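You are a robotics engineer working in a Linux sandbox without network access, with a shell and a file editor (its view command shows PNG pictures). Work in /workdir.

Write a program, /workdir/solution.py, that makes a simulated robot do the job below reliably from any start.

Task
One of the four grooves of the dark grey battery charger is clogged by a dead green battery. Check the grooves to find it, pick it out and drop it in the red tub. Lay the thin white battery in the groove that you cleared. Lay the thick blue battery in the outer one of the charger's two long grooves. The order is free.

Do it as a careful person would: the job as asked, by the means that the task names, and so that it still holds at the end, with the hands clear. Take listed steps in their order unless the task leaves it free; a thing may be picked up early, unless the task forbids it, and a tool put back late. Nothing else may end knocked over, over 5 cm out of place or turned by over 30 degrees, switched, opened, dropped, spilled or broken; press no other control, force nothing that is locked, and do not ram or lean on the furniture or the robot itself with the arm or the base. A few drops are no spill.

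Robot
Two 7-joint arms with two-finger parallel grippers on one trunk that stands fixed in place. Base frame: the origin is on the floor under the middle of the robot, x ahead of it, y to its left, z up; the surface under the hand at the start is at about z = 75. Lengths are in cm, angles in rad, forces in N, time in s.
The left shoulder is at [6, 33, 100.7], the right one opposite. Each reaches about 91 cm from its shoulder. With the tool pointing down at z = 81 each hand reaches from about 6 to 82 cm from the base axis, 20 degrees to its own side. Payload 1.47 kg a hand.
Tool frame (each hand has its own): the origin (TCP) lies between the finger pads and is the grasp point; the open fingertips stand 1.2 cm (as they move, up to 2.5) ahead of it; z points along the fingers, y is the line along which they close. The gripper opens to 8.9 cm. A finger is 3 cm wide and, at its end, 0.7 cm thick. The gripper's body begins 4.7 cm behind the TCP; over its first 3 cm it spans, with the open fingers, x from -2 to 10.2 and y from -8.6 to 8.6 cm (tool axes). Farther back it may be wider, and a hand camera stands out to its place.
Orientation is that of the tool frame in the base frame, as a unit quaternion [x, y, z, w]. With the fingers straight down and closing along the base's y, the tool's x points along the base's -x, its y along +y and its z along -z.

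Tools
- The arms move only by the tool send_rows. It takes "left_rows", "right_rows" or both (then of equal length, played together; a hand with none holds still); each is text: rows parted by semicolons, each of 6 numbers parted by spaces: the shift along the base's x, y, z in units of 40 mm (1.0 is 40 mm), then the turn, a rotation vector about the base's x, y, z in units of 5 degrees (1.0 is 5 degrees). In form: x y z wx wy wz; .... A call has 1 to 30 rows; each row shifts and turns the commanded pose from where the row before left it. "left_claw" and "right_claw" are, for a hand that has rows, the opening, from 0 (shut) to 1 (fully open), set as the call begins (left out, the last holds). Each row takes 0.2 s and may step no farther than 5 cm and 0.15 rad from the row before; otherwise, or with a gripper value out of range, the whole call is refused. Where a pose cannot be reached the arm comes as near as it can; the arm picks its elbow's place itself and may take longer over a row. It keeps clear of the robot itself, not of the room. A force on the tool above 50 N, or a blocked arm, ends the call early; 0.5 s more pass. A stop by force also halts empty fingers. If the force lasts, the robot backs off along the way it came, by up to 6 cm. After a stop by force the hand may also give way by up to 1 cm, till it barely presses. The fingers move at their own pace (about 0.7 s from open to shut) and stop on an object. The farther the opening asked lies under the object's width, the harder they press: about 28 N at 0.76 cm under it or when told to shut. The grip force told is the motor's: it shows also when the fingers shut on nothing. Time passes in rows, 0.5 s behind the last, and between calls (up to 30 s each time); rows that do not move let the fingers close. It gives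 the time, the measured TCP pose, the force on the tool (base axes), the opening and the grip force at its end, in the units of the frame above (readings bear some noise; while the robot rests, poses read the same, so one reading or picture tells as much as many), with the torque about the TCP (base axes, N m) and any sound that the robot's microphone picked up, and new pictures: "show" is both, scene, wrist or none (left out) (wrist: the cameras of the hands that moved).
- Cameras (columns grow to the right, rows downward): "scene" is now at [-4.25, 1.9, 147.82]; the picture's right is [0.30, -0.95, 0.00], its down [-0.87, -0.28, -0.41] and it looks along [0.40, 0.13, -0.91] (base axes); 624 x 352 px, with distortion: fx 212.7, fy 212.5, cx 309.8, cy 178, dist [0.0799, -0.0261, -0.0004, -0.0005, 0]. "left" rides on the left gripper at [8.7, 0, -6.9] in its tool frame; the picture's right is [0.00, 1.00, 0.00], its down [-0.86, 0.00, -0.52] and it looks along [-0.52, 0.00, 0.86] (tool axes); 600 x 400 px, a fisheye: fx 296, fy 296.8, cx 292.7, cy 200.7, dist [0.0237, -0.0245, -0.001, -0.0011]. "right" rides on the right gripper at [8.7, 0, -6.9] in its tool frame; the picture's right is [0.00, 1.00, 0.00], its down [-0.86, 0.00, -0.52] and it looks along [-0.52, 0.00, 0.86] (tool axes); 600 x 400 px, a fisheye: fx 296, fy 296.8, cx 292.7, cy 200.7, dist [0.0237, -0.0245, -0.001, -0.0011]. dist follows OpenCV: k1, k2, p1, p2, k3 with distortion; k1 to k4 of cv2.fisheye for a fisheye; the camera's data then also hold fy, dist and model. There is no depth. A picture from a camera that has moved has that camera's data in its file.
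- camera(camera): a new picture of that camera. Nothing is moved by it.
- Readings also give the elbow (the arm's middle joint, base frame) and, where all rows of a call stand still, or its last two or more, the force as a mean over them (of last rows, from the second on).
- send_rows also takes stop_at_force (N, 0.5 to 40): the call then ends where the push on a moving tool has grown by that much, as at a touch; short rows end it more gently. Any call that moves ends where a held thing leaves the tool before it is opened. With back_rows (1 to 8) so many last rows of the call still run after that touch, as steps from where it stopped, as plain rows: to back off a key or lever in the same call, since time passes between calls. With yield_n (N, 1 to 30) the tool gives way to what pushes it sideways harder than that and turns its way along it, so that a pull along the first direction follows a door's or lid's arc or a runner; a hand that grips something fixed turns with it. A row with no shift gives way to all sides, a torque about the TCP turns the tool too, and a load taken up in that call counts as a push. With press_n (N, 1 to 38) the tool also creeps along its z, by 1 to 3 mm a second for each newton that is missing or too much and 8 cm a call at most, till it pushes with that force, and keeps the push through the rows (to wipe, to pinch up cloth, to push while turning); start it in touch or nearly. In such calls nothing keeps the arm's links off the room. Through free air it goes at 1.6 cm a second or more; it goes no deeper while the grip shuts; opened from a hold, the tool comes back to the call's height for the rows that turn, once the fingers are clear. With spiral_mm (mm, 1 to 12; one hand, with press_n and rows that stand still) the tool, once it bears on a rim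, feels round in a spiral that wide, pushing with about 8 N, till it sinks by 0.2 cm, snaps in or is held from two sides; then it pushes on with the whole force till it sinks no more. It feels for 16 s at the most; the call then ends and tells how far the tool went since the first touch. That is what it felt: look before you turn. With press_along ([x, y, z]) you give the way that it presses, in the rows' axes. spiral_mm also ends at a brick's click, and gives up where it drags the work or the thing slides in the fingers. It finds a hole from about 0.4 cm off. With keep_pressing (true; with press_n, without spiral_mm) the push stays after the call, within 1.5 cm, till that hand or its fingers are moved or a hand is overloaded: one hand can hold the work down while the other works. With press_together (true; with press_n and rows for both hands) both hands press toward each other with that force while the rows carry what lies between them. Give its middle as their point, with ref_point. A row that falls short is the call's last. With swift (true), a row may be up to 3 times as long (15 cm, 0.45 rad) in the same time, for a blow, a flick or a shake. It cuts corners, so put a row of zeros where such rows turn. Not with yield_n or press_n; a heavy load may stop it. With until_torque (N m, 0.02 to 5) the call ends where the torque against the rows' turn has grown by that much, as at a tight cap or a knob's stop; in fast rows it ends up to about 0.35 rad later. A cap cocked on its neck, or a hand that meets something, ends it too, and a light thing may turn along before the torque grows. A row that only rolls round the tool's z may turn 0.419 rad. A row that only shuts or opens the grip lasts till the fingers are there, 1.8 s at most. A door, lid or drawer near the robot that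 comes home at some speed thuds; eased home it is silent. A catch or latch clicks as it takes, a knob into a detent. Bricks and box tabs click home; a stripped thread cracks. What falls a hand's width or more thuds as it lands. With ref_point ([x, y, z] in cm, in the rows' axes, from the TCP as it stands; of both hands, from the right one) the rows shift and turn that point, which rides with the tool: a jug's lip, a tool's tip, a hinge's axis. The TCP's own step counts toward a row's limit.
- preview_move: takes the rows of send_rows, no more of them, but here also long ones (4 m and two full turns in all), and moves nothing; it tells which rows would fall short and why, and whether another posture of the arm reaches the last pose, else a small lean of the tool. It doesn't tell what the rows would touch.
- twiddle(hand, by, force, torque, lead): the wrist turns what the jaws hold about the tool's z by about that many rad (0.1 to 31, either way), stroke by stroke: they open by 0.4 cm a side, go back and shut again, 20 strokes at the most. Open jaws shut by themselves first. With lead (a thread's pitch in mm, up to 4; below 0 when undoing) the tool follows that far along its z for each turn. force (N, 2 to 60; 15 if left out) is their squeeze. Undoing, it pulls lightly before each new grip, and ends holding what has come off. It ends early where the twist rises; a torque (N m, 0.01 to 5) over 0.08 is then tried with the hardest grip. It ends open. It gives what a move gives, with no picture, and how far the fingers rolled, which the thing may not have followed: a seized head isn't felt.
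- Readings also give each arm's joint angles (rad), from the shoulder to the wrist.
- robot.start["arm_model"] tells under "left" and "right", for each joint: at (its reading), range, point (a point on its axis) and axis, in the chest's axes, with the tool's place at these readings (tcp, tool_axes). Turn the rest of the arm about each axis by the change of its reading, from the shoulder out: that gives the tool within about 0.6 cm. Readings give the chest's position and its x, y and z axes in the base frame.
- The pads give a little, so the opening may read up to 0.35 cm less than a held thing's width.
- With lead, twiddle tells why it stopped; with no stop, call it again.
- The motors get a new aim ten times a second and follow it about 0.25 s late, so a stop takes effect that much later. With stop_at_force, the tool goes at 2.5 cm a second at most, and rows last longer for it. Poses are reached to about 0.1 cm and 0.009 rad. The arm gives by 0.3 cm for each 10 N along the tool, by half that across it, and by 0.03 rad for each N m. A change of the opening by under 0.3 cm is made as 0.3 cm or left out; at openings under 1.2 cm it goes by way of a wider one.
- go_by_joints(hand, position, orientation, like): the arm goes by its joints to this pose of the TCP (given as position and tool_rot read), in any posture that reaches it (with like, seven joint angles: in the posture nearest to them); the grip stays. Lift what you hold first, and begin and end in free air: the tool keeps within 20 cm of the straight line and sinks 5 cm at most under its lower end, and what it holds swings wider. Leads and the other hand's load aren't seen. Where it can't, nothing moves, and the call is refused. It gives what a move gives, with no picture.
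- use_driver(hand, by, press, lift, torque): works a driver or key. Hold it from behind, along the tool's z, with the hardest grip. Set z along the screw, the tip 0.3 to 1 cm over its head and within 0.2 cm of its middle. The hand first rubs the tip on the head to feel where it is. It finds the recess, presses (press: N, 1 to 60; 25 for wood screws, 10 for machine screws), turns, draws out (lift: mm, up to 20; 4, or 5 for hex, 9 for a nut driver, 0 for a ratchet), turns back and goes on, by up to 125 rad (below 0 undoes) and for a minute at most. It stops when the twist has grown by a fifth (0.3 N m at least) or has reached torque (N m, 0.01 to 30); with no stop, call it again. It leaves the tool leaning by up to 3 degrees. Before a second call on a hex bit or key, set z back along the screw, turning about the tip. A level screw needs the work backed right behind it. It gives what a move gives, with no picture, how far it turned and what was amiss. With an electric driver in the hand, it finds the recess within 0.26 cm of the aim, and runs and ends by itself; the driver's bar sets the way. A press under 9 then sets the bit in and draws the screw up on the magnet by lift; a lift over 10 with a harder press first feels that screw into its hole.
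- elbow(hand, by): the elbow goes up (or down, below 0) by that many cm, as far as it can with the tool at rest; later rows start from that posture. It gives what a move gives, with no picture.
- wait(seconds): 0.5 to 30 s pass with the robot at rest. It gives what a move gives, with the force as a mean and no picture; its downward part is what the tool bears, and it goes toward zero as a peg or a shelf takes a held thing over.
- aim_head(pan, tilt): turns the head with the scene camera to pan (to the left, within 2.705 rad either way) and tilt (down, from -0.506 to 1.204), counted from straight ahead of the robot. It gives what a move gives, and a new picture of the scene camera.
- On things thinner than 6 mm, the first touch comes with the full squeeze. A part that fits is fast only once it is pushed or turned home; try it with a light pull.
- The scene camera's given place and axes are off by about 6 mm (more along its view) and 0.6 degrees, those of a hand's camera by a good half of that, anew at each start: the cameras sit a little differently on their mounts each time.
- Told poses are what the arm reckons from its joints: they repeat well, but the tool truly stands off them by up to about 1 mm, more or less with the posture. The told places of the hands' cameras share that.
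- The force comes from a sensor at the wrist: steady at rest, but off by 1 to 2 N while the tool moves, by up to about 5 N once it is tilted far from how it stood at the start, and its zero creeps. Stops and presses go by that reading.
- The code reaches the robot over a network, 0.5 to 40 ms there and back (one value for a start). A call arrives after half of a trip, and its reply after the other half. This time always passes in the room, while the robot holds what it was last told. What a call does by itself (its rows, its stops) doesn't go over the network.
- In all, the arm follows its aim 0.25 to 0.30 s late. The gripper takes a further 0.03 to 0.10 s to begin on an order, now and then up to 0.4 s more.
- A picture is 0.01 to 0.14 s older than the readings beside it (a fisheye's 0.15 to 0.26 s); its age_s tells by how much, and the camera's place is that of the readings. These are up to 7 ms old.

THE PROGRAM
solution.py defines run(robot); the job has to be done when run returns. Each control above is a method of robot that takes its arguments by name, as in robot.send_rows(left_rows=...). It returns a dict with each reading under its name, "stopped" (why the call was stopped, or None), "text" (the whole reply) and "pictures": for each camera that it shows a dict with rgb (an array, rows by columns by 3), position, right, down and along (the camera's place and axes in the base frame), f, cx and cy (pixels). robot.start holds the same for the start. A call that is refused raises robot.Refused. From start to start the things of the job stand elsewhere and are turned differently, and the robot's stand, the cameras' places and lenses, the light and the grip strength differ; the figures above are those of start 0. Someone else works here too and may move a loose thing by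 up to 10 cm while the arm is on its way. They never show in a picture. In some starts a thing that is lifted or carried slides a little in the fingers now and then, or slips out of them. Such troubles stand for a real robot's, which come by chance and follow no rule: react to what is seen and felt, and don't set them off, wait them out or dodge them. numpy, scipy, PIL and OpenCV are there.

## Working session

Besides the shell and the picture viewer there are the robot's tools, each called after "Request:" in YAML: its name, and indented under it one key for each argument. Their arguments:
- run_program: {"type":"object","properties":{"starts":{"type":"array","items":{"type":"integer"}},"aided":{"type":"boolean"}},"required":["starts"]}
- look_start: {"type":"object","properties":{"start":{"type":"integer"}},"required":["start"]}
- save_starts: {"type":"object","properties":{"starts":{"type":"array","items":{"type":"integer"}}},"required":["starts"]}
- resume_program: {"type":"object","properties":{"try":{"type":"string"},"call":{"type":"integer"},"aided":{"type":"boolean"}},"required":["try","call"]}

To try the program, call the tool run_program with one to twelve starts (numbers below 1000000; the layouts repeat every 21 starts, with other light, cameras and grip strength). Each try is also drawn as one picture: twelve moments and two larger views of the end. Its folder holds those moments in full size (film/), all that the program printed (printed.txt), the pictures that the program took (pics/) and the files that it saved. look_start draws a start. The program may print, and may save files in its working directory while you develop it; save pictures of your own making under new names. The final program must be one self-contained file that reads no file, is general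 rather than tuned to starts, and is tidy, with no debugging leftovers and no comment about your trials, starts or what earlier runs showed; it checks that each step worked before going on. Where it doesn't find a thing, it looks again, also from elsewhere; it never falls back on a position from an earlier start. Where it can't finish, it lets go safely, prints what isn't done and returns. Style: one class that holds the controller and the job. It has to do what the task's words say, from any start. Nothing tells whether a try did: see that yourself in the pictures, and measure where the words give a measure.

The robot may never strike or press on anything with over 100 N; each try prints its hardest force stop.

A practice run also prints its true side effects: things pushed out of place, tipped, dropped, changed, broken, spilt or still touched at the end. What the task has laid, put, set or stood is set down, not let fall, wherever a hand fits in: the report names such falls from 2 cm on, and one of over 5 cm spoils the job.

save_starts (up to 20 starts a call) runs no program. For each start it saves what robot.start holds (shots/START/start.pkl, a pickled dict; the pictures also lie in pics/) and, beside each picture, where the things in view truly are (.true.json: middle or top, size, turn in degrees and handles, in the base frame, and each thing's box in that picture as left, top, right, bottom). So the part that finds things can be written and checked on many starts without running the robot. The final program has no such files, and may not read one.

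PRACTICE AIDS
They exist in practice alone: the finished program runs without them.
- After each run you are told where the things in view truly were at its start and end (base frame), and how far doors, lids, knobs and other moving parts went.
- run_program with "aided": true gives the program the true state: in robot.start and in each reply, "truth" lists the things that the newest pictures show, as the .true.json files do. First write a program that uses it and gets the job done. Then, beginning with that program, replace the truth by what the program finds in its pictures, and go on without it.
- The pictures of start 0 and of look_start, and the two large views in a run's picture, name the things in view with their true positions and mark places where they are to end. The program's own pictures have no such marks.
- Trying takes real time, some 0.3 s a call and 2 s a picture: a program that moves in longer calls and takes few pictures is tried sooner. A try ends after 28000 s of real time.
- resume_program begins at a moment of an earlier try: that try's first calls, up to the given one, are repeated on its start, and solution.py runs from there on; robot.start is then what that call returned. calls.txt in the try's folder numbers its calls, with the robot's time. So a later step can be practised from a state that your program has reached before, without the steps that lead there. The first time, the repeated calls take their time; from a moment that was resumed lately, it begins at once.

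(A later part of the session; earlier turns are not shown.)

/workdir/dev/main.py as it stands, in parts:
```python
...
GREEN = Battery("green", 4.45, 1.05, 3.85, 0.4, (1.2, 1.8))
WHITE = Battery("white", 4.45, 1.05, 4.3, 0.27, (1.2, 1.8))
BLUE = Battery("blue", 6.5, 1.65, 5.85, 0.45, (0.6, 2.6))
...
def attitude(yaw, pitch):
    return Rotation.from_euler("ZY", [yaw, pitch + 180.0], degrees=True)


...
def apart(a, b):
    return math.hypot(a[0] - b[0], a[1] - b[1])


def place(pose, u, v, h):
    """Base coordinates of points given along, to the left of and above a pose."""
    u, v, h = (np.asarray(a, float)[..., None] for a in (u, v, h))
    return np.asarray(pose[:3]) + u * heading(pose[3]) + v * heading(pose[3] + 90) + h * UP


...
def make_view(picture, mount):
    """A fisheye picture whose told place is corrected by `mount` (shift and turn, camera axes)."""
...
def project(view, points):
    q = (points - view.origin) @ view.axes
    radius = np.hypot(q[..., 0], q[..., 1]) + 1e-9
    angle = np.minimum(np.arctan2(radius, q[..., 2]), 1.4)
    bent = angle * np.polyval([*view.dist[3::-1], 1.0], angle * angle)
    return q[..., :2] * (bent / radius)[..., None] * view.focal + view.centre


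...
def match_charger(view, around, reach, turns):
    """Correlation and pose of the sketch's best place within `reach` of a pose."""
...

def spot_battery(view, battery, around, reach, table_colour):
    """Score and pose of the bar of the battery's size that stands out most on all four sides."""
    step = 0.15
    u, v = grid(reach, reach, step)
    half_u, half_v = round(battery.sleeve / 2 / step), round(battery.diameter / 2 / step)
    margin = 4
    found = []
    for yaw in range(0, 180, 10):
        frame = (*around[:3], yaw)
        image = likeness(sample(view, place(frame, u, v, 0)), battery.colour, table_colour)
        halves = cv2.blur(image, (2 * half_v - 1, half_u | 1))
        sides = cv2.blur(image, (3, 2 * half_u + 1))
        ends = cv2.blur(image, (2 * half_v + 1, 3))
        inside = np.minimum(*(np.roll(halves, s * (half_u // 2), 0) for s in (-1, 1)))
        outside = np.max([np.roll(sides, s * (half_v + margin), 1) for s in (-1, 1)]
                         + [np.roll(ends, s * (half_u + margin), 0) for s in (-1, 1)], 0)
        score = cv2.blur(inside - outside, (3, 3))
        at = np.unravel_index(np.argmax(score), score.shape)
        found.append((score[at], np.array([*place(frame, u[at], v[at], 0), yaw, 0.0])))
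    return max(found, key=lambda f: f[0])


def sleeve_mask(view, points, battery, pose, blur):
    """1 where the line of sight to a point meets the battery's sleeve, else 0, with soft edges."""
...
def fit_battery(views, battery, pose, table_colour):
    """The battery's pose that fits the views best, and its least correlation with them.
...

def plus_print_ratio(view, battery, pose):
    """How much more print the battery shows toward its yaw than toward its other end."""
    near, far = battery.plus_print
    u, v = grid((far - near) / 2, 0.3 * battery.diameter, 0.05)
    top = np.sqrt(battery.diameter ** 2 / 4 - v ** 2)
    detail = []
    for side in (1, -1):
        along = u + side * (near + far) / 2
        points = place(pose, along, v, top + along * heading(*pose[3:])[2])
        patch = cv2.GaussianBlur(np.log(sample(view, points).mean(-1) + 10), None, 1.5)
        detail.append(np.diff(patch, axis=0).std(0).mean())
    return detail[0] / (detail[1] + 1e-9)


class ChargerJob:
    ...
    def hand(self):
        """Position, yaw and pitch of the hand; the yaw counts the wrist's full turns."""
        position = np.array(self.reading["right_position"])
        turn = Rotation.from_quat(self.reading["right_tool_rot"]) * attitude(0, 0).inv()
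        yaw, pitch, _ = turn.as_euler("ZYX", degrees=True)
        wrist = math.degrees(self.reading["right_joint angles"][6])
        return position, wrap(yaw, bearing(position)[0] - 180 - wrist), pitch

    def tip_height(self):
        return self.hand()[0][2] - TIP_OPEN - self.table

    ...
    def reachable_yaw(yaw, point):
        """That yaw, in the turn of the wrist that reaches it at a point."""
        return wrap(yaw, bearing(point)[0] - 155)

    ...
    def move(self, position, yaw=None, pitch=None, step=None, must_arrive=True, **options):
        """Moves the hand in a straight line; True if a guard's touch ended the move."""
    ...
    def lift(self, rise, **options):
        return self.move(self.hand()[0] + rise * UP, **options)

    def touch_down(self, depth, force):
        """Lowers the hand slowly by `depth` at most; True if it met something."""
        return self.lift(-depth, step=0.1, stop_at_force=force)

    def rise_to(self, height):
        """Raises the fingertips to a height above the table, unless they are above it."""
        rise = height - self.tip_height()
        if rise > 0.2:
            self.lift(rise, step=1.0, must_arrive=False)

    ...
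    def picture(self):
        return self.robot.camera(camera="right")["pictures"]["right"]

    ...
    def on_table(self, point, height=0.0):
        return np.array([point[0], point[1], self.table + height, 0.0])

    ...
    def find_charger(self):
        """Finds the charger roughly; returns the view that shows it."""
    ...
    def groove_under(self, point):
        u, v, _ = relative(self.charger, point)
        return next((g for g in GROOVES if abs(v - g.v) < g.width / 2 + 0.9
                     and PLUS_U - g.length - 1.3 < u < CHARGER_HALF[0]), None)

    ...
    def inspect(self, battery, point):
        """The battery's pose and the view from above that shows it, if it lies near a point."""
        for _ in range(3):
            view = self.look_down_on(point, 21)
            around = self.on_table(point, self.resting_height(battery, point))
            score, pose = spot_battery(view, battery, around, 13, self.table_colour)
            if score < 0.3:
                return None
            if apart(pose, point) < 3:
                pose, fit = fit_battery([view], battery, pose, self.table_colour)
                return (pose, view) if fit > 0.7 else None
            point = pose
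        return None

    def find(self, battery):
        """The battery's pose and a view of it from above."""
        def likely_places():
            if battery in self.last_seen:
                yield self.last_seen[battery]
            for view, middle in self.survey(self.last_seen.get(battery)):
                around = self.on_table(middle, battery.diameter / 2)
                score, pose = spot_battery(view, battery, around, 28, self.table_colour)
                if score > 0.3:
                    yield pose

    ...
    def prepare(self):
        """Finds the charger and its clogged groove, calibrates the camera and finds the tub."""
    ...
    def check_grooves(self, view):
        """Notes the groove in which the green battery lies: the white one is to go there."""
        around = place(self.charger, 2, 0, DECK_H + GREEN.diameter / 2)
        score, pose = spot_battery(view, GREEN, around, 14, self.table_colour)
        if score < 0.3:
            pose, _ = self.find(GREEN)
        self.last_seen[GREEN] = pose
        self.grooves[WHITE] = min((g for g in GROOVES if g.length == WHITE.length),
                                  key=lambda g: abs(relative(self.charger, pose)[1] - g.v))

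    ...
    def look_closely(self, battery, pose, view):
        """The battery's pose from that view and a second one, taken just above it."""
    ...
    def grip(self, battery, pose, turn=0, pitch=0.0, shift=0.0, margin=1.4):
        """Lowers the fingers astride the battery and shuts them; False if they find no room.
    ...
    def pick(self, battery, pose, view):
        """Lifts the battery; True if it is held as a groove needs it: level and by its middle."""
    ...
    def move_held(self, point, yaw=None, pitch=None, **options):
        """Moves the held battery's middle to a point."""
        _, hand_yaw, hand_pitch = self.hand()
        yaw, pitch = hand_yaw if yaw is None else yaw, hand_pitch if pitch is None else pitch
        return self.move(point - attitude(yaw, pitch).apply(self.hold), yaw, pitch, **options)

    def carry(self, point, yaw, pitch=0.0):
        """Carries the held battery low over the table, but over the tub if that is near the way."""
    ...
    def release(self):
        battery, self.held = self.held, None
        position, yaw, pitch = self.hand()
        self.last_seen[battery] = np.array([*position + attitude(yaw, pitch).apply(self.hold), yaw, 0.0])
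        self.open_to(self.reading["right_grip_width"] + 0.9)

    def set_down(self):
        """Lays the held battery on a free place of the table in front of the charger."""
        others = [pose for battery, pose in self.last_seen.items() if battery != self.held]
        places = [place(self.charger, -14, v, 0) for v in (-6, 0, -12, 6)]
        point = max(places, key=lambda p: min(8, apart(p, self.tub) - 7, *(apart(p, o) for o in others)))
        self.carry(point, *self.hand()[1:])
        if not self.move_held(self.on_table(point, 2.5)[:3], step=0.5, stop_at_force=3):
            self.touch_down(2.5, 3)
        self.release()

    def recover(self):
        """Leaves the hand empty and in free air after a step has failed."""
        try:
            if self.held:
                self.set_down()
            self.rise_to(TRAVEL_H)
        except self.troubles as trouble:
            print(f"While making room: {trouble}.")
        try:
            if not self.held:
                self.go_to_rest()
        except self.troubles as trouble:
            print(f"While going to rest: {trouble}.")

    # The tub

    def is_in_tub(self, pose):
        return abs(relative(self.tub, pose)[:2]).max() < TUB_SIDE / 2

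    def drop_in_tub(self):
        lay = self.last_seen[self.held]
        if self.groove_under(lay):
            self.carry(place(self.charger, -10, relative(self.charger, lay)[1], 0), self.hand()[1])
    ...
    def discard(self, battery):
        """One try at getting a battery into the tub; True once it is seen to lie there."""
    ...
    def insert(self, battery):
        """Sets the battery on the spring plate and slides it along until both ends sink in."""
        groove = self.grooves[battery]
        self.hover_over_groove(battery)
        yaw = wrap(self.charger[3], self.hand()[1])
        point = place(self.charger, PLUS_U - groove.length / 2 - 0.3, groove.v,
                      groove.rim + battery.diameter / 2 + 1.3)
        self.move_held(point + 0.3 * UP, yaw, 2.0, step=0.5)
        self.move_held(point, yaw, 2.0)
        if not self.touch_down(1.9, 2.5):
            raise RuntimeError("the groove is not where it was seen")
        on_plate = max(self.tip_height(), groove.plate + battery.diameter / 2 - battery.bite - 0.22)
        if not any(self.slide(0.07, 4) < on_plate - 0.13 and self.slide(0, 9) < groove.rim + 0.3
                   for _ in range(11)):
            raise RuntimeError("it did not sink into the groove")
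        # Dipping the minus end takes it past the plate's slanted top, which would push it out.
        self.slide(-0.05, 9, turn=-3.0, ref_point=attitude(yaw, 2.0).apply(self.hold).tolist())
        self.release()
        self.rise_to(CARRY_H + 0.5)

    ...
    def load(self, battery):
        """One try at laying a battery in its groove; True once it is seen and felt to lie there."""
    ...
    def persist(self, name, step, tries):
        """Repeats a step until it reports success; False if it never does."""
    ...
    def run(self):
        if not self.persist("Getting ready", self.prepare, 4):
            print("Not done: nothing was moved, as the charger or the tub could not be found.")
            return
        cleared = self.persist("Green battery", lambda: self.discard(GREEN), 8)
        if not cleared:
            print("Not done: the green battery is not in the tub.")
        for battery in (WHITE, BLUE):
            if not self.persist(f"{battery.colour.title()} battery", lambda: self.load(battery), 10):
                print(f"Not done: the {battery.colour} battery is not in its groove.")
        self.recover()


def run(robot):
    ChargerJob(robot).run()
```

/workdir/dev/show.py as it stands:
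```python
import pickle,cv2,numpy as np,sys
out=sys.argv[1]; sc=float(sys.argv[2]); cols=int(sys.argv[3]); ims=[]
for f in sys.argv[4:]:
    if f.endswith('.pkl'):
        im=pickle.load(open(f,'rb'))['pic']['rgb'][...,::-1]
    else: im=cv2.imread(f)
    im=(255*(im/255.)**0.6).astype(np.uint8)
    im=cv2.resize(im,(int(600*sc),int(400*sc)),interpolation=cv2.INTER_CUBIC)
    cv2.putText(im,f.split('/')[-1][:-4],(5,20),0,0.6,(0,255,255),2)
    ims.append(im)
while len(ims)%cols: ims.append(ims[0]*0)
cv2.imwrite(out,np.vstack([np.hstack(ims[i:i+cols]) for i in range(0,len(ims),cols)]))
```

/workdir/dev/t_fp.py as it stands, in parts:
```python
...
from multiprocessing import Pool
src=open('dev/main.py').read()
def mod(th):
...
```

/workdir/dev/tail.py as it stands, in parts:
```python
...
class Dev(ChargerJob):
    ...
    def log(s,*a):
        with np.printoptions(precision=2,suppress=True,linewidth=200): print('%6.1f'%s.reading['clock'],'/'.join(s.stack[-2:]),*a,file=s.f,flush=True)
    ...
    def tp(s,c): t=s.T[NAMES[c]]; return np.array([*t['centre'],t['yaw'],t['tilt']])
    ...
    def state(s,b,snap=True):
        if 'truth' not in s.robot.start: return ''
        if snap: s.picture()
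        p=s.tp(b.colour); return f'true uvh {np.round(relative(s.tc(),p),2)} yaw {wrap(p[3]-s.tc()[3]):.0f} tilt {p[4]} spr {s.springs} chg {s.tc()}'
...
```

View /workdir/dev/hand.png

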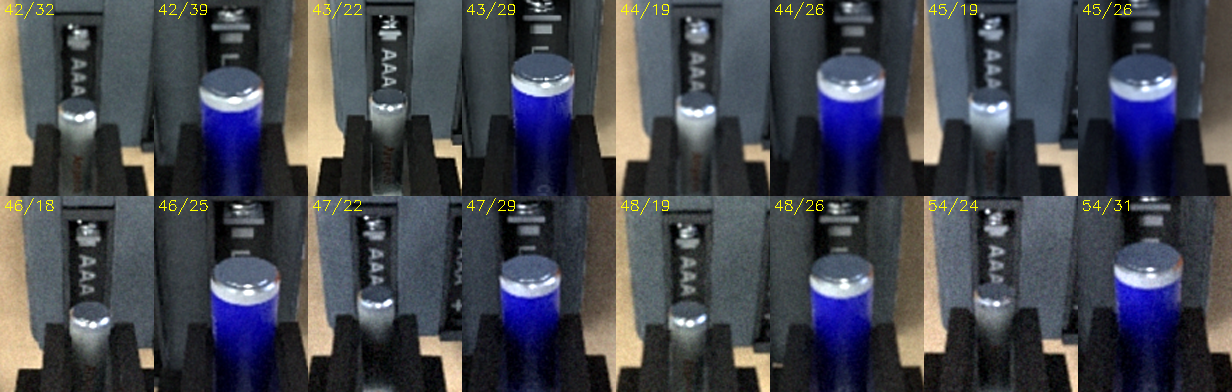

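```bash
cd /workdir && cat > dev/t_false.py <<'EOF'
import sys,pickle,glob,numpy as np,cv2
from multiprocessing import Pool
sys.path.insert(0,'dev'); import main as M
N={'rechargeable AAA battery':M.WHITE,'lithium battery':M.BLUE,'alkaline AAA battery':M.GREEN}
def job(f):
    d=pickle.load(open(f,'rb')); v=M.make_view(d['pic'],d['mount']); out=[]
    T={N[t['name']]:np.array(t['centre']) for t in d['truth'] if t['name'] in N}
    ray=v.axes[:,2]; a=M.attitude(0,0)
    mid=v.origin+ray*(75-v.origin[2])/ray[2]
    for b in N.values():
        rgb=v.rgb.copy()
        around=np.array([*mid[:2],75+b.diameter/2,0]); reach=28 if 'find.' in f else 13
        s,p=M.spot_battery(v,b,around,reach,d['tc'])
        real=b in T and M.apart(p,T[b])<2
        if real:
            px=M.project(v,T[b]); cv2.circle(rgb,tuple(int(x) for x in px),int(296*b.length*0.6/np.linalg.norm(T[b]-v.origin)),tuple(float(x) for x in d['tc']),-1)
            out.append((b.colour,'real',s,M.fit_battery([v],b,p,d['tc'])[1],p[:2],f))
            v2=v._replace(rgb=rgb); s,p=M.spot_battery(v2,b,around,reach,d['tc'])
        if s>0.25: out.append((b.colour,'false',s,M.fit_battery([v],b,p,d['tc'])[1],p[:2],f))
    return out
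if __name__=='__main__':
    F=sorted(glob.glob('runs/01[568]_*/*_find.pkl')+glob.glob('runs/016_start10/[45]*_inspect.pkl')+glob.glob('runs/018_*/*_inspect.pkl'))
    R=sum(Pool(2).map(job,F),[])
    for c in ('white','blue','green'):
        for kind in ('find.','inspect'):
            r=np.array([x[2:4] for x in R if x[0]==c and x[1]=='real' and kind in x[5]]).reshape(-1,2)
            if len(r): print(c,kind,len(r),'score',np.round(np.percentile(r[:,0],[0,10,50]),2),'fit',np.round(np.percentile(r[:,1],[0,10,50]),2))
    X=sorted([x for x in R if x[1]=='false'],key=lambda x:-x[3]); print(len(X),'false of',len(F))
    for x in X[:14]: print(x[0],'%.2f %.2f'%x[2:4],np.round(x[4]),x[5][5:])
EOF
time python3 dev/t_false.py
```

```text
white find. 32 score [0.5  0.55 0.67] fit [0.91 0.93 0.95]
white inspect 21 score [0.29 0.5  0.66] fit [0.69 0.84 0.91]
blue find. 46 score [0.2  0.43 0.81] fit [0.41 0.62 0.97]
blue inspect 24 score [0.15 0.27 0.71] fit [0.33 0.74 0.95]
green find. 21 score [0.16 0.27 0.4 ] fit [0.54 0.59 0.68]
green inspect 12 score [0.6 0.6 0.7] fit [0.69 0.75 0.82]
136 false of 107
green 0.35 0.76 [ 85. -23.] 016_start10/49_inspect.pkl
white 0.51 0.68 [ 53. -15.] 018_start19/21_inspect.pkl
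white 0.58 0.65 [52.  8.] 018_start20/16_find.pkl
white 0.60 0.65 [12. 31.] 016_start16/17_find.pkl
white 0.36 0.65 [ 48. -49.] 018_start22/25_find.pkl
white 0.45 0.64 [ 48. -62.] 018_start17/21_find.pkl
white 0.57 0.63 [52.  8.] 018_start18/16_find.pkl
white 0.55 0.63 [58. -2.] 016_start14/19_find.pkl
white 0.56 0.62 [52.  8.] 018_start18/26_find.pkl
white 0.38 0.62 [57. -8.] 016_start10/50_find.pkl
white 0.47 0.62 [57.  2.] 016_start10/41_inspect.pkl
green 0.28 0.62 [ 79. -20.] 018_start17/16_find.pkl
white 0.66 0.62 [ 58. -10.] 015_start15/22_find.pkl
blue 0.34 0.61 [ 64. -36.] 015_start10/14_find.pkl
real	2m33.931s
user	4m8.712s
sys	0m44.824s
```

```bash
cd /workdir && cat > dev/t_subj.py <<'EOF'
import sys,pickle,glob,numpy as np,cv2,re
from multiprocessing import Pool
sys.path.insert(0,'dev'); import main as M
B={'white':M.WHITE,'blue':M.BLUE,'green':M.GREEN}
def job(run):
    L=open(run+'/log.txt').read().splitlines(); out=[]
    finds=[(float(l.split()[0]),m.group(1),np.array(m.group(2).split(),float)) for l in L for m in [re.search(r'/find (\w+) \[(.*?)\]',l)] if m]
    for f in sorted(glob.glob(run+'/*_inspect.pkl')):
        d=pickle.load(open(f,'rb')); t=d['last']['clock']
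        for tf,c,p in finds:
            if abs(tf-t)<0.11:
                v=M.make_view(d['pic'],d['mount']); b=B[c]
                s,q=M.spot_battery(v,b,np.array([*p[:3],0]),13,d['tc']); fit=M.fit_battery([v],b,q,d['tc'])[1]
                out.append((c,'charger' if p[2]>76.5 else 'low',s,fit,f))
    return out
if __name__=='__main__':
    R=sum(Pool(2).map(job,sorted(glob.glob(sys.argv[1]))),[])
    for c in B:
        for k in ('charger','low'):
            r=[x for x in R if x[0]==c and x[1]==k]; a=np.array([x[2:4] for x in r])
            print(c,k,len(r),'score',np.round(np.percentile(a[:,0],[0,10,50]),2),'fit',np.round(np.percentile(a[:,1],[0,10,50]),2),r[a[:,1].argmin()][4])
EOF
time python3 dev/t_subj.py 'runs/01[5689]_*'
```

```text
white charger 26 score [0.66 0.68 0.72] fit [0.93 0.96 0.96] runs/016_start13/21_inspect.pkl
white low 40 score [0.47 0.66 0.72] fit [0.91 0.95 0.96] runs/015_start8/21_inspect.pkl
blue charger 24 score [0.82 0.83 0.86] fit [0.88 0.9  0.91] runs/019_start45/28_inspect.pkl
blue low 24 score [0.76 0.78 0.81] fit [0.96 0.96 0.97] runs/019_start43/27_inspect.pkl
green charger 24 score [0.71 0.72 0.75] fit [0.82 0.85 0.88] runs/018_start18/10_inspect.pkl
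green low 24 score [0.48 0.52 0.6 ] fit [0.78 0.82 0.87] runs/019_start48/13_inspect.pkl
real	0m18.426s
user	0m35.232s
sys	0m0.265s
```

```bash
cd /workdir && python3 - <<'EOF'
s=open('dev/main.py').read()
def rep(a,b):
    global s
    assert s.count(a)==1,(s.count(a),a)
    s=s.replace(a,b)
def between(a,b,new):
    global s
    i=s.index(a); j=s.index(b,i); s=s[:i]+new+s[j:]
rep('''def spot_battery(view, battery, around, reach, table_colour):
    """Score and pose of the bar of the battery's size that stands out most on all four sides."""
''','''def spot_bars(view, battery, around, reach, table_colour):
    """Contrast and pose of bars of the battery's colour and size, the clearest first."""
''')
rep('''        found.append((score[at], np.array([*place(frame, u[at], v[at], 0), yaw, 0.0])))
    return max(found, key=lambda f: f[0])
''','''        found.append((score[at], np.array([*place(frame, u[at], v[at], 0), yaw, 0.0])))
    found.sort(key=lambda f: -f[0])
    return [(contrast, pose) for k, (contrast, pose) in enumerate(found)
            if contrast > 0.2 and all(apart(pose, other) > 2 for _, other in found[:k])]
''')
rep('''def plus_print_ratio(''','''def spot_battery(view, battery, around, reach, table_colour):
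    """The likeliest pose of the battery within `reach` of a pose, and how sure it is, 0 to 1."""
    found = []
    for contrast, pose in spot_bars(view, battery, around, reach, table_colour)[:4]:
        pose, fit = fit_battery([view], battery, pose, table_colour)
        found.append((pose, min(fit, contrast + 0.35)))
    return max(found, key=lambda f: f[1], default=(None, 0.0))


def plus_print_ratio(''')
rep('''            score, pose = spot_battery(view, battery, around, 13, self.table_colour)
            if score < 0.3:
                return None
            if apart(pose, point) < 3:
                pose, fit = fit_battery([view], battery, pose, self.table_colour)
                return (pose, view) if fit > 0.7 else None
''','''            pose, sureness = spot_battery(view, battery, around, 13, self.table_colour)
            if sureness < 0.55:
                return None
            if apart(pose, point) < 3:
                return (pose, view) if sureness > 0.72 else None
''')
rep('''                score, pose = spot_battery(view, battery, around, 28, self.table_colour)
                if score > 0.3:
''','''                pose, sureness = spot_battery(view, battery, around, 28, self.table_colour)
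                if sureness > 0.55:
''')
rep('''        score, pose = spot_battery(view, GREEN, around, 14, self.table_colour)
        if score < 0.3:
''','''        pose, sureness = spot_battery(view, GREEN, around, 14, self.table_colour)
        if sureness < 0.6 or not self.groove_under(pose):
''')
rep("PLUS_U - groove.length / 2 - 0.3, groove.v,","PLUS_U - groove.length / 2 - 0.45, groove.v,")
rep("for _ in range(11)):","for _ in range(15)):")
between("    def set_down(self):","    # The tub",'''    def set_down(self):
        """Lays the held battery on a free place of the table in front of the charger."""
        others = [pose for battery, pose in self.last_seen.items() if battery != self.held]
        places = [place(self.charger, -14, v, 0) for v in (-6, 0, -12, 6)]
        point = max(places, key=lambda p: min(8, apart(p, self.tub) - 7, *(apart(p, o) for o in others)))
        self.carry(point, *self.hand()[1:])
        self.let_go()

    def let_go(self):
        """Lowers the held battery onto whatever is beneath it and opens the fingers."""
        if not self.lift(min(0, 2.2 - self.tip_height()), step=0.5, stop_at_force=3):
            self.touch_down(2.8, 3)
        self.release()

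    def recover(self):
        """Leaves the hand empty and in free air, whatever state a step has left it in."""
        for step, needs_battery in ((self.set_down, True), (self.let_go, True), (self.go_to_rest, False)):
            try:
                if bool(self.held) == needs_battery:
                    step()
            except self.troubles as trouble:
                print(f"While making room: {trouble}.")

''')
between("        cleared = self.persist(","def run(robot):",'''        if not self.persist("Green battery", lambda: self.discard(GREEN), 10):
            print("Not done: the green battery is not in the tub.")
        for battery in (WHITE, BLUE):
            name = f"{battery.colour.title()} battery"
            clogged = self.groove_under(self.last_seen[GREEN]) == self.grooves[battery]
            if clogged or not self.persist(name, lambda: self.load(battery), 12):
                print(f"Not done: the {battery.colour} battery is not in its groove.")
        self.recover()


''')
open('dev/main.py','w').write(s)
EOF
cat > dev/exp5.py <<'EOF'

def put(d,b,point,yaw,pitch=0,**way):
    pose,view=d.find(b); pose=d.look_closely(b,pose,view); assert d.grip(b,pose,**way); d.rise_to(9)
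    d.move_held(d.on_table(point,9)[:3],d.reachable_yaw(yaw,point),pitch); d.let_go(); d.rise_to(9); d.log('PUT',d.state(b))
def bring(d,b):
    for _ in range(3):
        try:
            pose,view=d.find(b); ok=d.pick(b,pose,view); d.set_down(); d.log('BROUGHT',ok,d.state(b)); print(b.colour,'brought',ok); return
        except d.troubles as t: print(t); d.recover()
def run(robot):
    d=Dev(robot); d.prepare(); C=d.charger
    put(d,WHITE,(80,-10),-163,38); bring(d,WHITE)
    put(d,WHITE,(80,-10),-163,38,turn=90); bring(d,WHITE)
    put(d,BLUE,(80,-10),-163,38,turn=90); bring(d,BLUE)
    put(d,WHITE,place(C,-7.4,-2,0),C[3],turn=90,shift=-1.1); bring(d,WHITE)
    put(d,BLUE,place(C,-7.7,2,0),C[3],turn=90,shift=-1.1); bring(d,BLUE)
    put(d,WHITE,d.tub,-120); bring(d,WHITE)
    d.run()
EOF
cat dev/main.py dev/tail.py dev/exp5.py > solution.py && python3 -c "import solution"
```

```text
(no output)
```

Request:
run_program:
  starts: [2]
  aided: true

```text
start 2: the program crashed; ended at 74 s after 37 calls; force stops 0; side effects: none; picture: runs/020_start2/film.png
truly, at the start (base frame, cm): alkaline AAA battery middle [60.0, -12.0, 78.1], turned 2.0 degrees; tub for used batteries top [38.9, 14.8, 75.2], turned 122.0 degrees; rechargeable AAA battery middle [32.1, -11.8, 75.5], turned 20.0 degrees; charger's right small bay top [59.9, -11.7, 76.8], turned -93.0 degrees; lithium battery middle [40.1, -2.7, 75.8], turned -141.0 degrees; charger's left big bay top [59.5, -0.2, 76.8], turned -93.0 degrees; tub for used batteries middle [38.9, 14.8, 78.5], turned 122.0 degrees; battery tester middle [56.0, 8.8, 76.7], turned -86.0 degrees; battery spring middle [56.1, -4.1, 77.7], slid to -0.0 (shut 0.0, open 0.3); battery charger middle [57.0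, -5.8, 76.7], turned -93.0 degrees; eraser middle [71.0, 9.5, 75.6], turned -65.0 degrees
truly, at the end (base frame, cm): alkaline AAA battery middle [60.0, -12.0, 78.1], turned 2.0 degrees; tub for used batteries top [38.9, 14.8, 75.2], turned 122.0 degrees; rechargeable AAA battery middle [61.4, -5.5, 78.5], turned -83.0 degrees; charger's right small bay top [59.9, -11.7, 76.8], turned -93.0 degrees; lithium battery middle [40.1, -2.7, 75.8], turned -141.0 degrees; charger's left big bay top [59.5, -0.2, 76.8], turned -93.0 degrees; battery spring middle [57.8, -11.5, 77.4], slid to -0.0 (shut 0.0, open 0.3); battery spring middle [58.0, -8.1, 77.4], slid to -0.0 (shut 0.0, open 0.3); battery charger middle [57.0, -5.8, 76.7], turned -93.0 degrees; battery spring middle [56.1, -4.1, 77.7], slid to -0.0 (shut 0.0, open 0.3); battery spring middle [56.3, -0.1, 77.7], slid to -0.0 (shut 0.0, open 0.3); battery charger cord middle [76.4, -3.9, 75.8]; tray for rechargeables middle [60.0, -25.0, 75.7], turned -94.0 degrees; tray for lithium batteries middle [70.5, -24.0, 75.9], turned -87.0 degrees; battery spring middle [57.2, 6.8, 77.4], slid to -0.0 (shut 0.0, open 0.3); sponge middle [82.5, -18.5, 76.6]
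truly, parts that move: battery spring slides from 0 (shut) to 3 (open) mm: -0 at the start, -0 to -0 on the way, -0 at the end
Traceback (most recent call last):
  File "solution.py", line 924, in run
    put(d,WHITE,(80,-10),-163,38); bring(d,WHITE)
    ~~~^^^^^^^^^^^^^^^^^^^^^^^^^^
  File "solution.py", line 916, in put
    d.move_held(d.on_table(point,9)[:3],d.reachable_yaw(yaw,point),pitch); d.let_go(); d.rise_to(9); d.log('PUT',d.state(b))
    ~~~~~~~~~~~^^^^^^^^^^^^^^^^^^^^^^^^^^^^^^^^^^^^^^^^^^^^^^^^^^^^^^^^^^
  File "solution.py", line 686, in move_held
    return self.move(point - attitude(yaw, pitch).apply(self.hold), yaw, pitch, **options)
           ~~~~~~~~~^^^^^^^^^^^^^^^^^^^^^^^^^^^^^^^^^^^^^^^^^^^^^^^^^^^^^^^^^^^^^^^^^^^^^^
  File "solution.py", line 403, in move
    if self.send((rows + [np.zeros(6)] * 2)[:30], **options):
       ~~~~~~~~~^^^^^^^^^^^^^^^^^^^^^^^^^^^^^^^^^^^^^^^^^^^^
  File "solution.py", line 384, in send
    raise RuntimeError("it slipped out of the fingers")
RuntimeError: it slipped out of the fingers
```

```bash
cd /workdir && tail -4 runs/020_start2/log.txt | cut -c1-200; tail -5 runs/020_start2/calls.txt; cat > dev/exp6.py <<'EOF'

def run(robot):
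    d=Dev(robot); out=[]
    def snap():
        d.picture(); p,y,pi=d.hand(); t=d.tp('white')
        out.append('%.1f %s w%.2f f%.0f'%(d.reading['clock'],np.round(attitude(y,pi).inv().apply(t[:3]-p),2),d.reading['right_grip_width'],d.reading['right_gripper_force']))
    snap(); p0,y0,_=d.hand()
    for k in range(1,9):
        d.move(p0+[0,-1.5*(k%2),0],y0-40*(k%2),0); snap()
        if d.reading['right_grip_width']<0.5: break
    print(*out,sep='\n')
EOF
cat dev/main.py dev/tail.py dev/exp6.py > solution.py
```

```text
  38.8 calibrate table 75.03 mount [ 0.1  -0.1   0.39 -0.13 -0.07 -0.47] charger [57.03 -5.86 75.03 -3.04] [ 0.03 -0.06  0.03 -0.04]
  46.2 find_tub [ 38.96  14.75  75.03 -57.72]
  53.0 find white [ 32.09 -11.92  75.56  20.5    0.  ] [-0.01 -0.12  0.06  0.5   0.  ]
  67.3 grip True {} tips 0.25
33 61.1 s send_rows
34 65.4 s send_rows
35 67.3 s send_rows
36 70.1 s send_rows
37 73.9 s send_rows
```

Request:
resume_program:
  try: "020_start2"
  call: 36
  aided: true

```text
start 2: the program crashed; ended at 82 s after 12 calls; force stops 0; side effects: none; picture: runs/021_start2/film.png
truly, at the start (base frame, cm): alkaline AAA battery middle [60.0, -12.0, 78.1], turned 2.0 degrees; tub for used batteries top [38.9, 14.8, 75.2], turned 122.0 degrees; rechargeable AAA battery middle [32.1, -11.8, 75.5], turned 20.0 degrees; charger's right small bay top [59.9, -11.7, 76.8], turned -93.0 degrees; lithium battery middle [40.1, -2.7, 75.8], turned -141.0 degrees; charger's left big bay top [59.5, -0.2, 76.8], turned -93.0 degrees; tub for used batteries middle [38.9, 14.8, 78.5], turned 122.0 degrees; battery tester middle [56.0, 8.8, 76.7], turned -86.0 degrees; battery spring middle [56.1, -4.1, 77.7], slid to -0.0 (shut 0.0, open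 0.3); battery charger middle [57.0, -5.8, 76.7], turned -93.0 degrees; eraser middle [71.0, 9.5, 75.6], turned -65.0 degrees
truly, at the end (base frame, cm): alkaline AAA battery middle [60.0, -12.0, 78.1], turned 2.0 degrees; tub for used batteries top [38.9, 14.8, 75.2], turned 122.0 degrees; rechargeable AAA battery middle [32.2, -12.4, 75.8], turned -1.0 degrees; charger's right small bay top [59.9, -11.7, 76.8], turned -93.0 degrees; lithium battery middle [40.1, -2.7, 75.8], turned -141.0 degrees; charger's left big bay top [59.5, -0.2, 76.8], turned -93.0 degrees; battery spring middle [56.1, -4.1, 77.7], slid to -0.0 (shut 0.0, open 0.3); battery charger middle [57.0, -5.8, 76.7], turned -93.0 degrees; tub for used batteries middle [38.9, 14.8, 78.5], turned 122.0 degrees; tray for rechargeables middle [60.0, -25.0, 75.7], turned -94.0 degrees; battery spring middle [54.9, 10.6, 77.7], slid to -0.0 (shut 0.0, open 0.3); battery tester middle [56.0, 8.8, 76.7], turned -86.0 degrees; tray for lithium batteries middle [70.5, -24.0, 75.9], turned -87.0 degrees
truly, parts that move: battery spring slides from 0 (shut) to 3 (open) mm: -0 at the start, -0 to -0 on the way, -0 at the end
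Traceback (most recent call last):
  File "solution.py", line 921, in run
    d.move(p0+[0,-1.5*(k%2),0],y0-40*(k%2),0); snap()
    ~~~~~~^^^^^^^^^^^^^^^^^^^^^^^^^^^^^^^^^^^
  File "solution.py", line 403, in move
    if self.send((rows + [np.zeros(6)] * 2)[:30], **options):
       ~~~~~~~~~^^^^^^^^^^^^^^^^^^^^^^^^^^^^^^^^^^^^^^^^^^^^
  File "solution.py", line 386, in send
    raise RuntimeError(f"the arm was stopped: {self.reading['stopped']}")
RuntimeError: the arm was stopped: stopped in row 4 (right hand): the held thing left the tool; the commanded pose is now the measured one
```

```bash
cd /workdir && python3 - <<'EOF'
import pickle,glob,numpy as np
from scipy.spatial.transform import Rotation as R
for f in sorted(glob.glob('runs/021_start2/*.pkl')):
    d=pickle.load(open(f,'rb')); l=d['last']; t=[x for x in d['truth'] if x['name'].startswith('recharge')][0]
    print(l['clock'],np.round(R.from_quat(l['right_tool_rot']).inv().apply(np.array(t['centre'])-l['right_position']),2),t['tilt'],l['right_grip_width'],l['right_gripper_force'])
EOF
```

```text
70.1 [ 0.1  -0.01  2.25] 2 1.04 27.9
72.2 [0.09 0.   2.27] 2 1.04 28.0
74.3 [0.03 0.01 2.23] 2 1.04 27.2
76.5 [ 0.02 -0.03  2.26] 2 1.04 28.3
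78.6 [0.02 0.   2.24] 2 1.04 27.8
80.7 [ 0.03 -0.04  2.24] 1 1.04 28.1
```

```bash
cd /workdir && sed -i 's/(80,-10),-163/(60,27),-132/g' dev/exp5.py && cat dev/main.py dev/tail.py dev/exp5.py > solution.py
```

```text
(no output)
```

Request:
run_program:
  starts: [22]
  aided: true

```text
start 22: the program crashed; ended at 84 s after 37 calls; force stops 0; side effects: nimh is still touched; picture: runs/022_start22/film.png
truly, at the start (base frame, cm): alkaline AAA battery middle [60.0, -17.0, 78.1], turned 2.0 degrees; tub for used batteries top [34.6, 11.3, 75.2], turned 176.0 degrees; rechargeable AAA battery middle [39.9, -17.4, 75.5], turned 85.0 degrees; charger's right small bay top [59.9, -16.7, 76.8], turned -93.0 degrees; lithium battery middle [41.5, -6.5, 75.8], turned -26.0 degrees; charger's left big bay top [59.5, -5.2, 76.8], turned -93.0 degrees; tub for used batteries middle [34.6, 11.3, 78.5], turned 176.0 degrees; battery tester middle [56.0, 3.8, 76.7], turned -86.0 degrees; battery charger middle [57.0, -10.8, 76.7], turned -93.0 degrees; eraser middle [71.0, 4.5, 75.6], turned -65.0 degrees
truly, at the end (base frame, cm): alkaline AAA battery middle [60.0, -17.0, 78.1], turned 2.0 degrees; tub for used batteries top [34.6, 11.3, 75.2], turned 176.0 degrees; rechargeable AAA battery middle [59.9, 26.9, 76.7], turned -132.0 degrees; charger's right small bay top [59.9, -16.7, 76.8], turned -93.0 degrees; lithium battery middle [41.5, -6.5, 75.8], turned -26.0 degrees; charger's left big bay top [59.5, -5.2, 76.8], turned -93.0 degrees; battery tester middle [56.0, 3.8, 76.7], turned -86.0 degrees; eraser middle [71.0, 4.5, 75.6], turned -65.0 degrees; tub for used batteries middle [34.6, 11.3, 78.5], turned 176.0 degrees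; battery charger middle [57.0, -10.8, 76.7], turned -93.0 degrees; pencil middle [92.0, 6.5, 75.4], turned 4.0 degrees; battery charger cord middle [76.4, -8.9, 75.8]; gold remote middle [33.5, 83.2, 75.9], turned -28.0 degrees
truly, parts that move: battery spring slides from 0 (shut) to 3 (open) mm: -0 at the start, -0 to -0 on the way, -0 at the end
Traceback (most recent call last):
  File "solution.py", line 924, in run
    put(d,WHITE,(60,27),-132,38); bring(d,WHITE)
    ~~~^^^^^^^^^^^^^^^^^^^^^^^^^
  File "solution.py", line 916, in put
    d.move_held(d.on_table(point,9)[:3],d.reachable_yaw(yaw,point),pitch); d.let_go(); d.rise_to(9); d.log('PUT',d.state(b))
                                                                           ~~~~~~~~^^
  File "solution.py", line 717, in let_go
    self.release()
    ~~~~~~~~~~~~^^
  File "solution.py", line 890, in g
    if name=='release' and s.stack[-2]=='insert': s.log('before release',s.reading['right_ft_force'],s.state(s.held))
                           ~~~~~~~^^^^
IndexError: list index out of range
```

```bash
cd /workdir && sed -i "s/s.stack\[-2\]=='insert'/s.stack[-2:-1]==['insert']/" dev/tail.py && python3 - <<'EOF'
s=open('/workdir/dev/exp5.py').read()
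s=s.replace("def put(d,b,point,yaw,pitch=0,**way):","def put(d,*a,**k):\n    try: put_(d,*a,**k)\n    except Exception as t: print('put',repr(t)[:80]); d.recover()\ndef put_(d,b,point,yaw,pitch=0,**way):")
open('/workdir/dev/exp5.py','w').write(s)
EOF
cat dev/main.py dev/tail.py dev/exp5.py > solution.py
```

```text
(no output)
```

Request:
run_program:
  starts: [22]
  aided: true

```text
start 22: the program ran to its end; ended at 841 s after 384 calls; force stops 0; side effects: none; picture: runs/023_start22/film.png
truly, at the start (base frame, cm): alkaline AAA battery middle [60.0, -17.0, 78.1], turned 2.0 degrees; tub for used batteries top [34.6, 11.3, 75.2], turned 176.0 degrees; rechargeable AAA battery middle [39.9, -17.4, 75.5], turned 85.0 degrees; charger's right small bay top [59.9, -16.7, 76.8], turned -93.0 degrees; lithium battery middle [41.5, -6.5, 75.8], turned -26.0 degrees; charger's left big bay top [59.5, -5.2, 76.8], turned -93.0 degrees; tub for used batteries middle [34.6, 11.3, 78.5], turned 176.0 degrees; battery tester middle [56.0, 3.8, 76.7], turned -86.0 degrees; battery charger middle [57.0, -10.8, 76.7], turned -93.0 degrees; eraser middle [71.0, 4.5, 75.6], turned -65.0 degrees
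truly, at the end (base frame, cm): alkaline AAA battery middle [60.0, -17.1, 78.1], turned 2.0 degrees; tub for used batteries top [34.6, 11.2, 75.2], turned 176.0 degrees; rechargeable AAA battery middle [34.7, 11.3, 75.7], turned -119.0 degrees; charger's right small bay top [59.9, -16.7, 76.8], turned -93.0 degrees; lithium battery middle [43.3, -4.1, 75.8], turned 137.0 degrees; charger's left big bay top [59.5, -5.2, 76.8], turned -93.0 degrees; battery spring middle [57.9, -13.1, 77.4], slid to -0.0 (shut 0.0, open 0.3); battery spring middle [56.1, -9.1, 77.7], slid to -0.0 (shut 0.0, open 0.3); battery charger middle [57.0, -10.8, 76.7], turned -93.0 degrees; battery spring middle [56.3, -5.1, 77.7], slid to -0.0 (shut 0.0, open 0.3); tray for rechargeables middle [60.0, -30.0, 75.7], turned -94.0 degrees; battery spring middle [57.2, 1.8, 77.4], slid to -0.0 (shut 0.0, open 0.3); battery spring middle [54.9, 5.6, 77.7], slid to -0.0 (shut 0.0, open 0.3); battery tester middle [56.0, 3.8, 76.7], turned -86.0 degrees; tray for lithium batteries middle [70.5, -29.0, 75.9], turned -87.0 degrees; tub for used batteries middle [34.6, 11.2, 78.5], turned 176.0 degrees
truly, parts that move: battery spring slides from 0 (shut) to 3 (open) mm: -0 at the start, -0 to -0 on the way, -0 at the end; battery cover slides from 0 (shut) to 54 (open) mm: 0 at the start, 0 to 0 on the way, 0 at the end; hole punch lever turns from 0 (shut) to 16 (open) degrees: -0 at the start, -0 to -0 on the way, -0 at the end; minus key slides from 0 (shut) to 1 (open) mm: -0 at the start, -0 to -0 on the way, -0 at the end; plus key slides from 0 (shut) to 1 (open) mm: -0 at the start, -0 to -0 on the way, -0 at the end; clean key slides from 0 (shut) to 1 (open) mm: -0 at the start, -0 to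 -0 on the way, -0 at the end; timer key slides from 0 (shut) to 1 (open) mm: -0 at the start, -0 to -0 on the way, -0 at the end; lock key slides from 0 (shut) to 1 (open) mm: -0 at the start, -0 to -0 on the way, -0 at the end
white brought False
put RuntimeError('the arm cannot reach its place')
white brought True
blue brought False
white brought False
put RuntimeError('the arm cannot reach its place')
blue brought True
it is not to be seen
it is not to be seen
it is not to be seen
Getting ready: the views of the charger do not agree.
Getting ready: the views of the charger do not agree.
Getting ready: the views of the charger do not agree.
Getting ready: the views of the charger do not agree.
Not done: nothing was moved, as the charger or the tub could not be found.
```

```bash
cd /workdir && grep -E "PUT|BROUGHT|EXC|grip|calibrate " runs/023_start22/log.txt | cut -c1-190 | head -36; ls runs/023_start22/*.pkl | xargs -n1 basename | sed 's/.pkl//' | tr '\n' ' ' | cut -c1-1500
```

```text
  39.2 calibrate table 75.03999999999999 mount [-0.07  0.07  0.09 -0.25 -0.07  0.36] charger [ 56.94 -10.87  75.04  -3.18] [-0.06 -0.07  0.04 -0.18]
  68.8 grip True {} tips 0.19
  88.9  PUT true uvh [ 1.12 37.91  0.5 ] yaw -129 tilt 0.0 spr [] chg [ 57.  -10.8  75.   -3. ]
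 101.6 pick/grip True {'turn': 0, 'pitch': np.float64(36.603025259587874), 'shift': -1.2} tips 0.49
 119.1  BROUGHT False true uvh [-13.91  -5.84   0.5 ] yaw -130 tilt 0.0 spr [] chg [ 57.  -10.8  75.   -3. ]
 145.4 grip True {'turn': 90} tips 0.26
 197.3 pick/grip True {} tips 0.30
 208.8  BROUGHT True true uvh [-14.1   -6.05   0.5 ] yaw 162 tilt 54.0 spr [] chg [ 57.  -10.8  75.   -3. ]
 244.9 grip True {'turn': 90} tips -0.11
 266.9  PUT true uvh [ 1.01 38.01  0.8 ] yaw 140 tilt 36.0 spr [] chg [ 57.  -10.8  75.   -3. ]
 279.6 pick/grip True {'turn': -270, 'pitch': np.float64(36.54886145330818), 'shift': -1.2} tips 0.18
 295.9  BROUGHT False true uvh [-13.93   5.98   0.8 ] yaw 140 tilt 36.0 spr [] chg [ 57.  -10.8  75.   -3. ]
 323.5 grip True {'turn': 90, 'shift': -1.1} tips 0.14
 343.0  PUT true uvh [-7.51 -2.    0.5 ] yaw -90 tilt 54.0 spr [] chg [ 57.  -10.8  75.   -3. ]
 357.8 pick/grip False {} tips 1.84
 362.4 pick/grip False {'margin': 0.6} tips 1.89
 375.7 pick/grip False {'turn': 90, 'shift': 1.1} tips 1.60
 388.7 pick/grip True {'turn': 90, 'shift': -1.1} tips 0.16
 402.8  BROUGHT False true uvh [-14.    -6.04   0.5 ] yaw -90 tilt 54.0 spr [] chg [ 57.  -10.8  75.   -3. ]
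 447.2 pick/grip True {} tips 0.47
 458.2  BROUGHT True true uvh [-14.03   5.97   0.8 ] yaw 140 tilt 36.0 spr [] chg [ 57.  -10.8  75.   -3. ]
 478.4 grip True {} tips 0.25
 496.3  PUT true uvh [-23.43  20.9    0.7 ] yaw -116 tilt 58.0 spr [] chg [ 57.  -10.8  75.   -3. ]
 555.9 find EXC RuntimeError('it is not to be seen') [  33.98    7.89   86.4  -124.19   21.86] [ 0.9   0.06  0.07  2.46 -0.01  0.24  0.  ]
 631.3 find EXC RuntimeError('it is not to be seen') [  33.96    8.06   86.39 -124.31   22.02] [ 0.6   0.07  0.36  2.45 -0.06  0.24  0.04]
 696.0 find EXC RuntimeError('it is not to be seen') [  34.09    7.99   86.42 -124.13   22.13] [ 0.6   0.07  0.36  2.46 -0.07  0.24  0.04]
 729.7 calibrate EXC RuntimeError('the views of the charger do not agree') [  35.99    5.98   88.   -130.09   10.02] [ 0.61  0.08  0.32  2.27 -0.07  0.62  0.1 ]
 764.6 calibrate EXC RuntimeError('the views of the charger do not agree') [39.35 17.14 87.99 -3.8   9.87] [ 0.18  0.99  1.2   1.41 -0.75  1.38 -1.7 ]
 800.6 calibrate EXC RuntimeError('the views of the charger do not agree') [38.03 18.03 88.08  4.06  9.97] [ 0.21  1.01  1.22  1.38 -0.77  1.41 -1.81]
 835.4 calibrate EXC RuntimeError('the views of the charger do not agree') [38.5  18.04 88.05  1.17 10.32] [ 0.21  1.03  1.22  1.37 -0.78  1.42 -1.76]
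01_find_charger 02_calibrate 03_calibrate 04_calibrate 05_calibrate 06_calibrate 07_find_tub 08_find_tub 09_find 100_calibrate 101_calibrate 102_find_charger 103_calibrate 104_calibrate 105_calibrate 106_calibrate 107_calibrate 10_inspect 11_ 12_ 13_inspect 14_ 15_inspect 16_ 17_inspect 18_pick 19_ 20_find 21_inspect 22_ 23_ 24_inspect 25_ 26_inspect 27_ 28_ 29_inspect 30_pick 31_ 32_inspect 33_inspect 34_pick 35_ 36_inspect 37_ 38_ 39_inspect 40_find 41_inspect 42_find 43_find 44_find 45_inspect 46_find 47_inspect 48_inspect 49_find 50_find 51_find 52_inspect 53_inspect 54_inspect 55_find 56_inspect 57_find 58_find 59_inspect 60_find 61_inspect 62_find 63_inspect 64_inspect 65_find 66_inspect 67_find 68_find 69_inspect 70_inspect 71_find 72_inspect 73_find 74_find 75_find 76_inspect 77_find 78_inspect 79_find 80_inspect 81_find 82_find 83_inspect 84_find_charger 85_calibrate 86_calibrate 87_calibrate 88_calibrate 89_calibrate 90_find_charger 91_calibrate 92_calibrate 93_calibrate 94_calibrate 95_calibrate 96_find_charger 97_calibrate 98_calibrate 99_calibrate 
```

```bash
cd /workdir && python3 dev/show.py dev/o.png 0.8 2 runs/023_start22/84_find_charger.pkl runs/023_start22/39_inspect.pkl && cat > dev/t_chg.py <<'EOF'
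import sys,pickle,glob,numpy as np,cv2
from multiprocessing import Pool
sys.path.insert(0,'dev'); import main as M
def job(f):
    d=pickle.load(open(f,'rb')); v=M.make_view(d['pic'],d['mount'])
    mid=np.array([45,-8,75,0.]) if d['charger'] is None else np.array([*d['charger'][:2],75,0])
    s,p=M.match_charger(v,mid,25,range(-180,180,6))
    return f[5:20],round(float(s),2),np.round(p[[0,1,3]])
if __name__=='__main__':
    R=Pool(2).map(job,sorted(glob.glob('runs/01[5689]_*/*find_charger.pkl')+glob.glob('runs/023_*/*find_charger.pkl')))
    print([r[1] for r in R]); print(R[-5:])
EOF
python3 dev/t_chg.py; grep -nE " (14[4-9]|15[0-9]|16[0-9]|40[2-9]|41[0-9]|42[0-9])\.[0-9] s" runs/023_start22/calls.txt | cut -d: -f2 | tr '\n' ';'
```

```text
[0.73, 0.68, 0.74, 0.75, 0.73, 0.73, 0.74, 0.73, 0.76, 0.75, 0.74, 0.76, 0.76, 0.75, 0.73, 0.75, 0.77, 0.74, 0.74, 0.68, 0.72, 0.72, 0.75, 0.72, 0.75, 0.62, 0.75, 0.7, 0.64]
[('023_start22/01_', 0.75, array([ 57., -10.,  -6.])), ('023_start22/102', 0.62, array([  35.,   13., -180.])), ('023_start22/84_', 0.75, array([34., 12., 54.])), ('023_start22/90_', 0.7, array([  36.,   13., -180.])), ('023_start22/96_', 0.64, array([  35.,   13., -180.]))]
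64 145.4 s send_rows;65 148.2 s send_rows;66 152.5 s send_rows;67 153.2 s send_rows;68 154.0 s send_rows;69 154.7 s send_rows;70 155.4 s send_rows;71 156.2 s send_rows;72 160.7 s send_rows;73 163.2 s send_rows;74 168.1 s send_rows;75 169.8 s send_rows;170 402.8 s send_rows;171 402.8 s camera;172 405.5 s send_rows;173 409.4 s send_rows;174 409.4 s camera;175 412.9 s send_rows;176 413.6 s send_rows;177 414.3 s send_rows;178 415.1 s send_rows;179 415.8 s send_rows;180 416.5 s send_rows;181 417.6 s send_rows;182 418.8 s send_rows;183 419.7 s send_rows;184 420.6 s send_rows;185 421.5 s send_rows;186 422.3 s send_rows;187 428.8 s go_by_joints;
```

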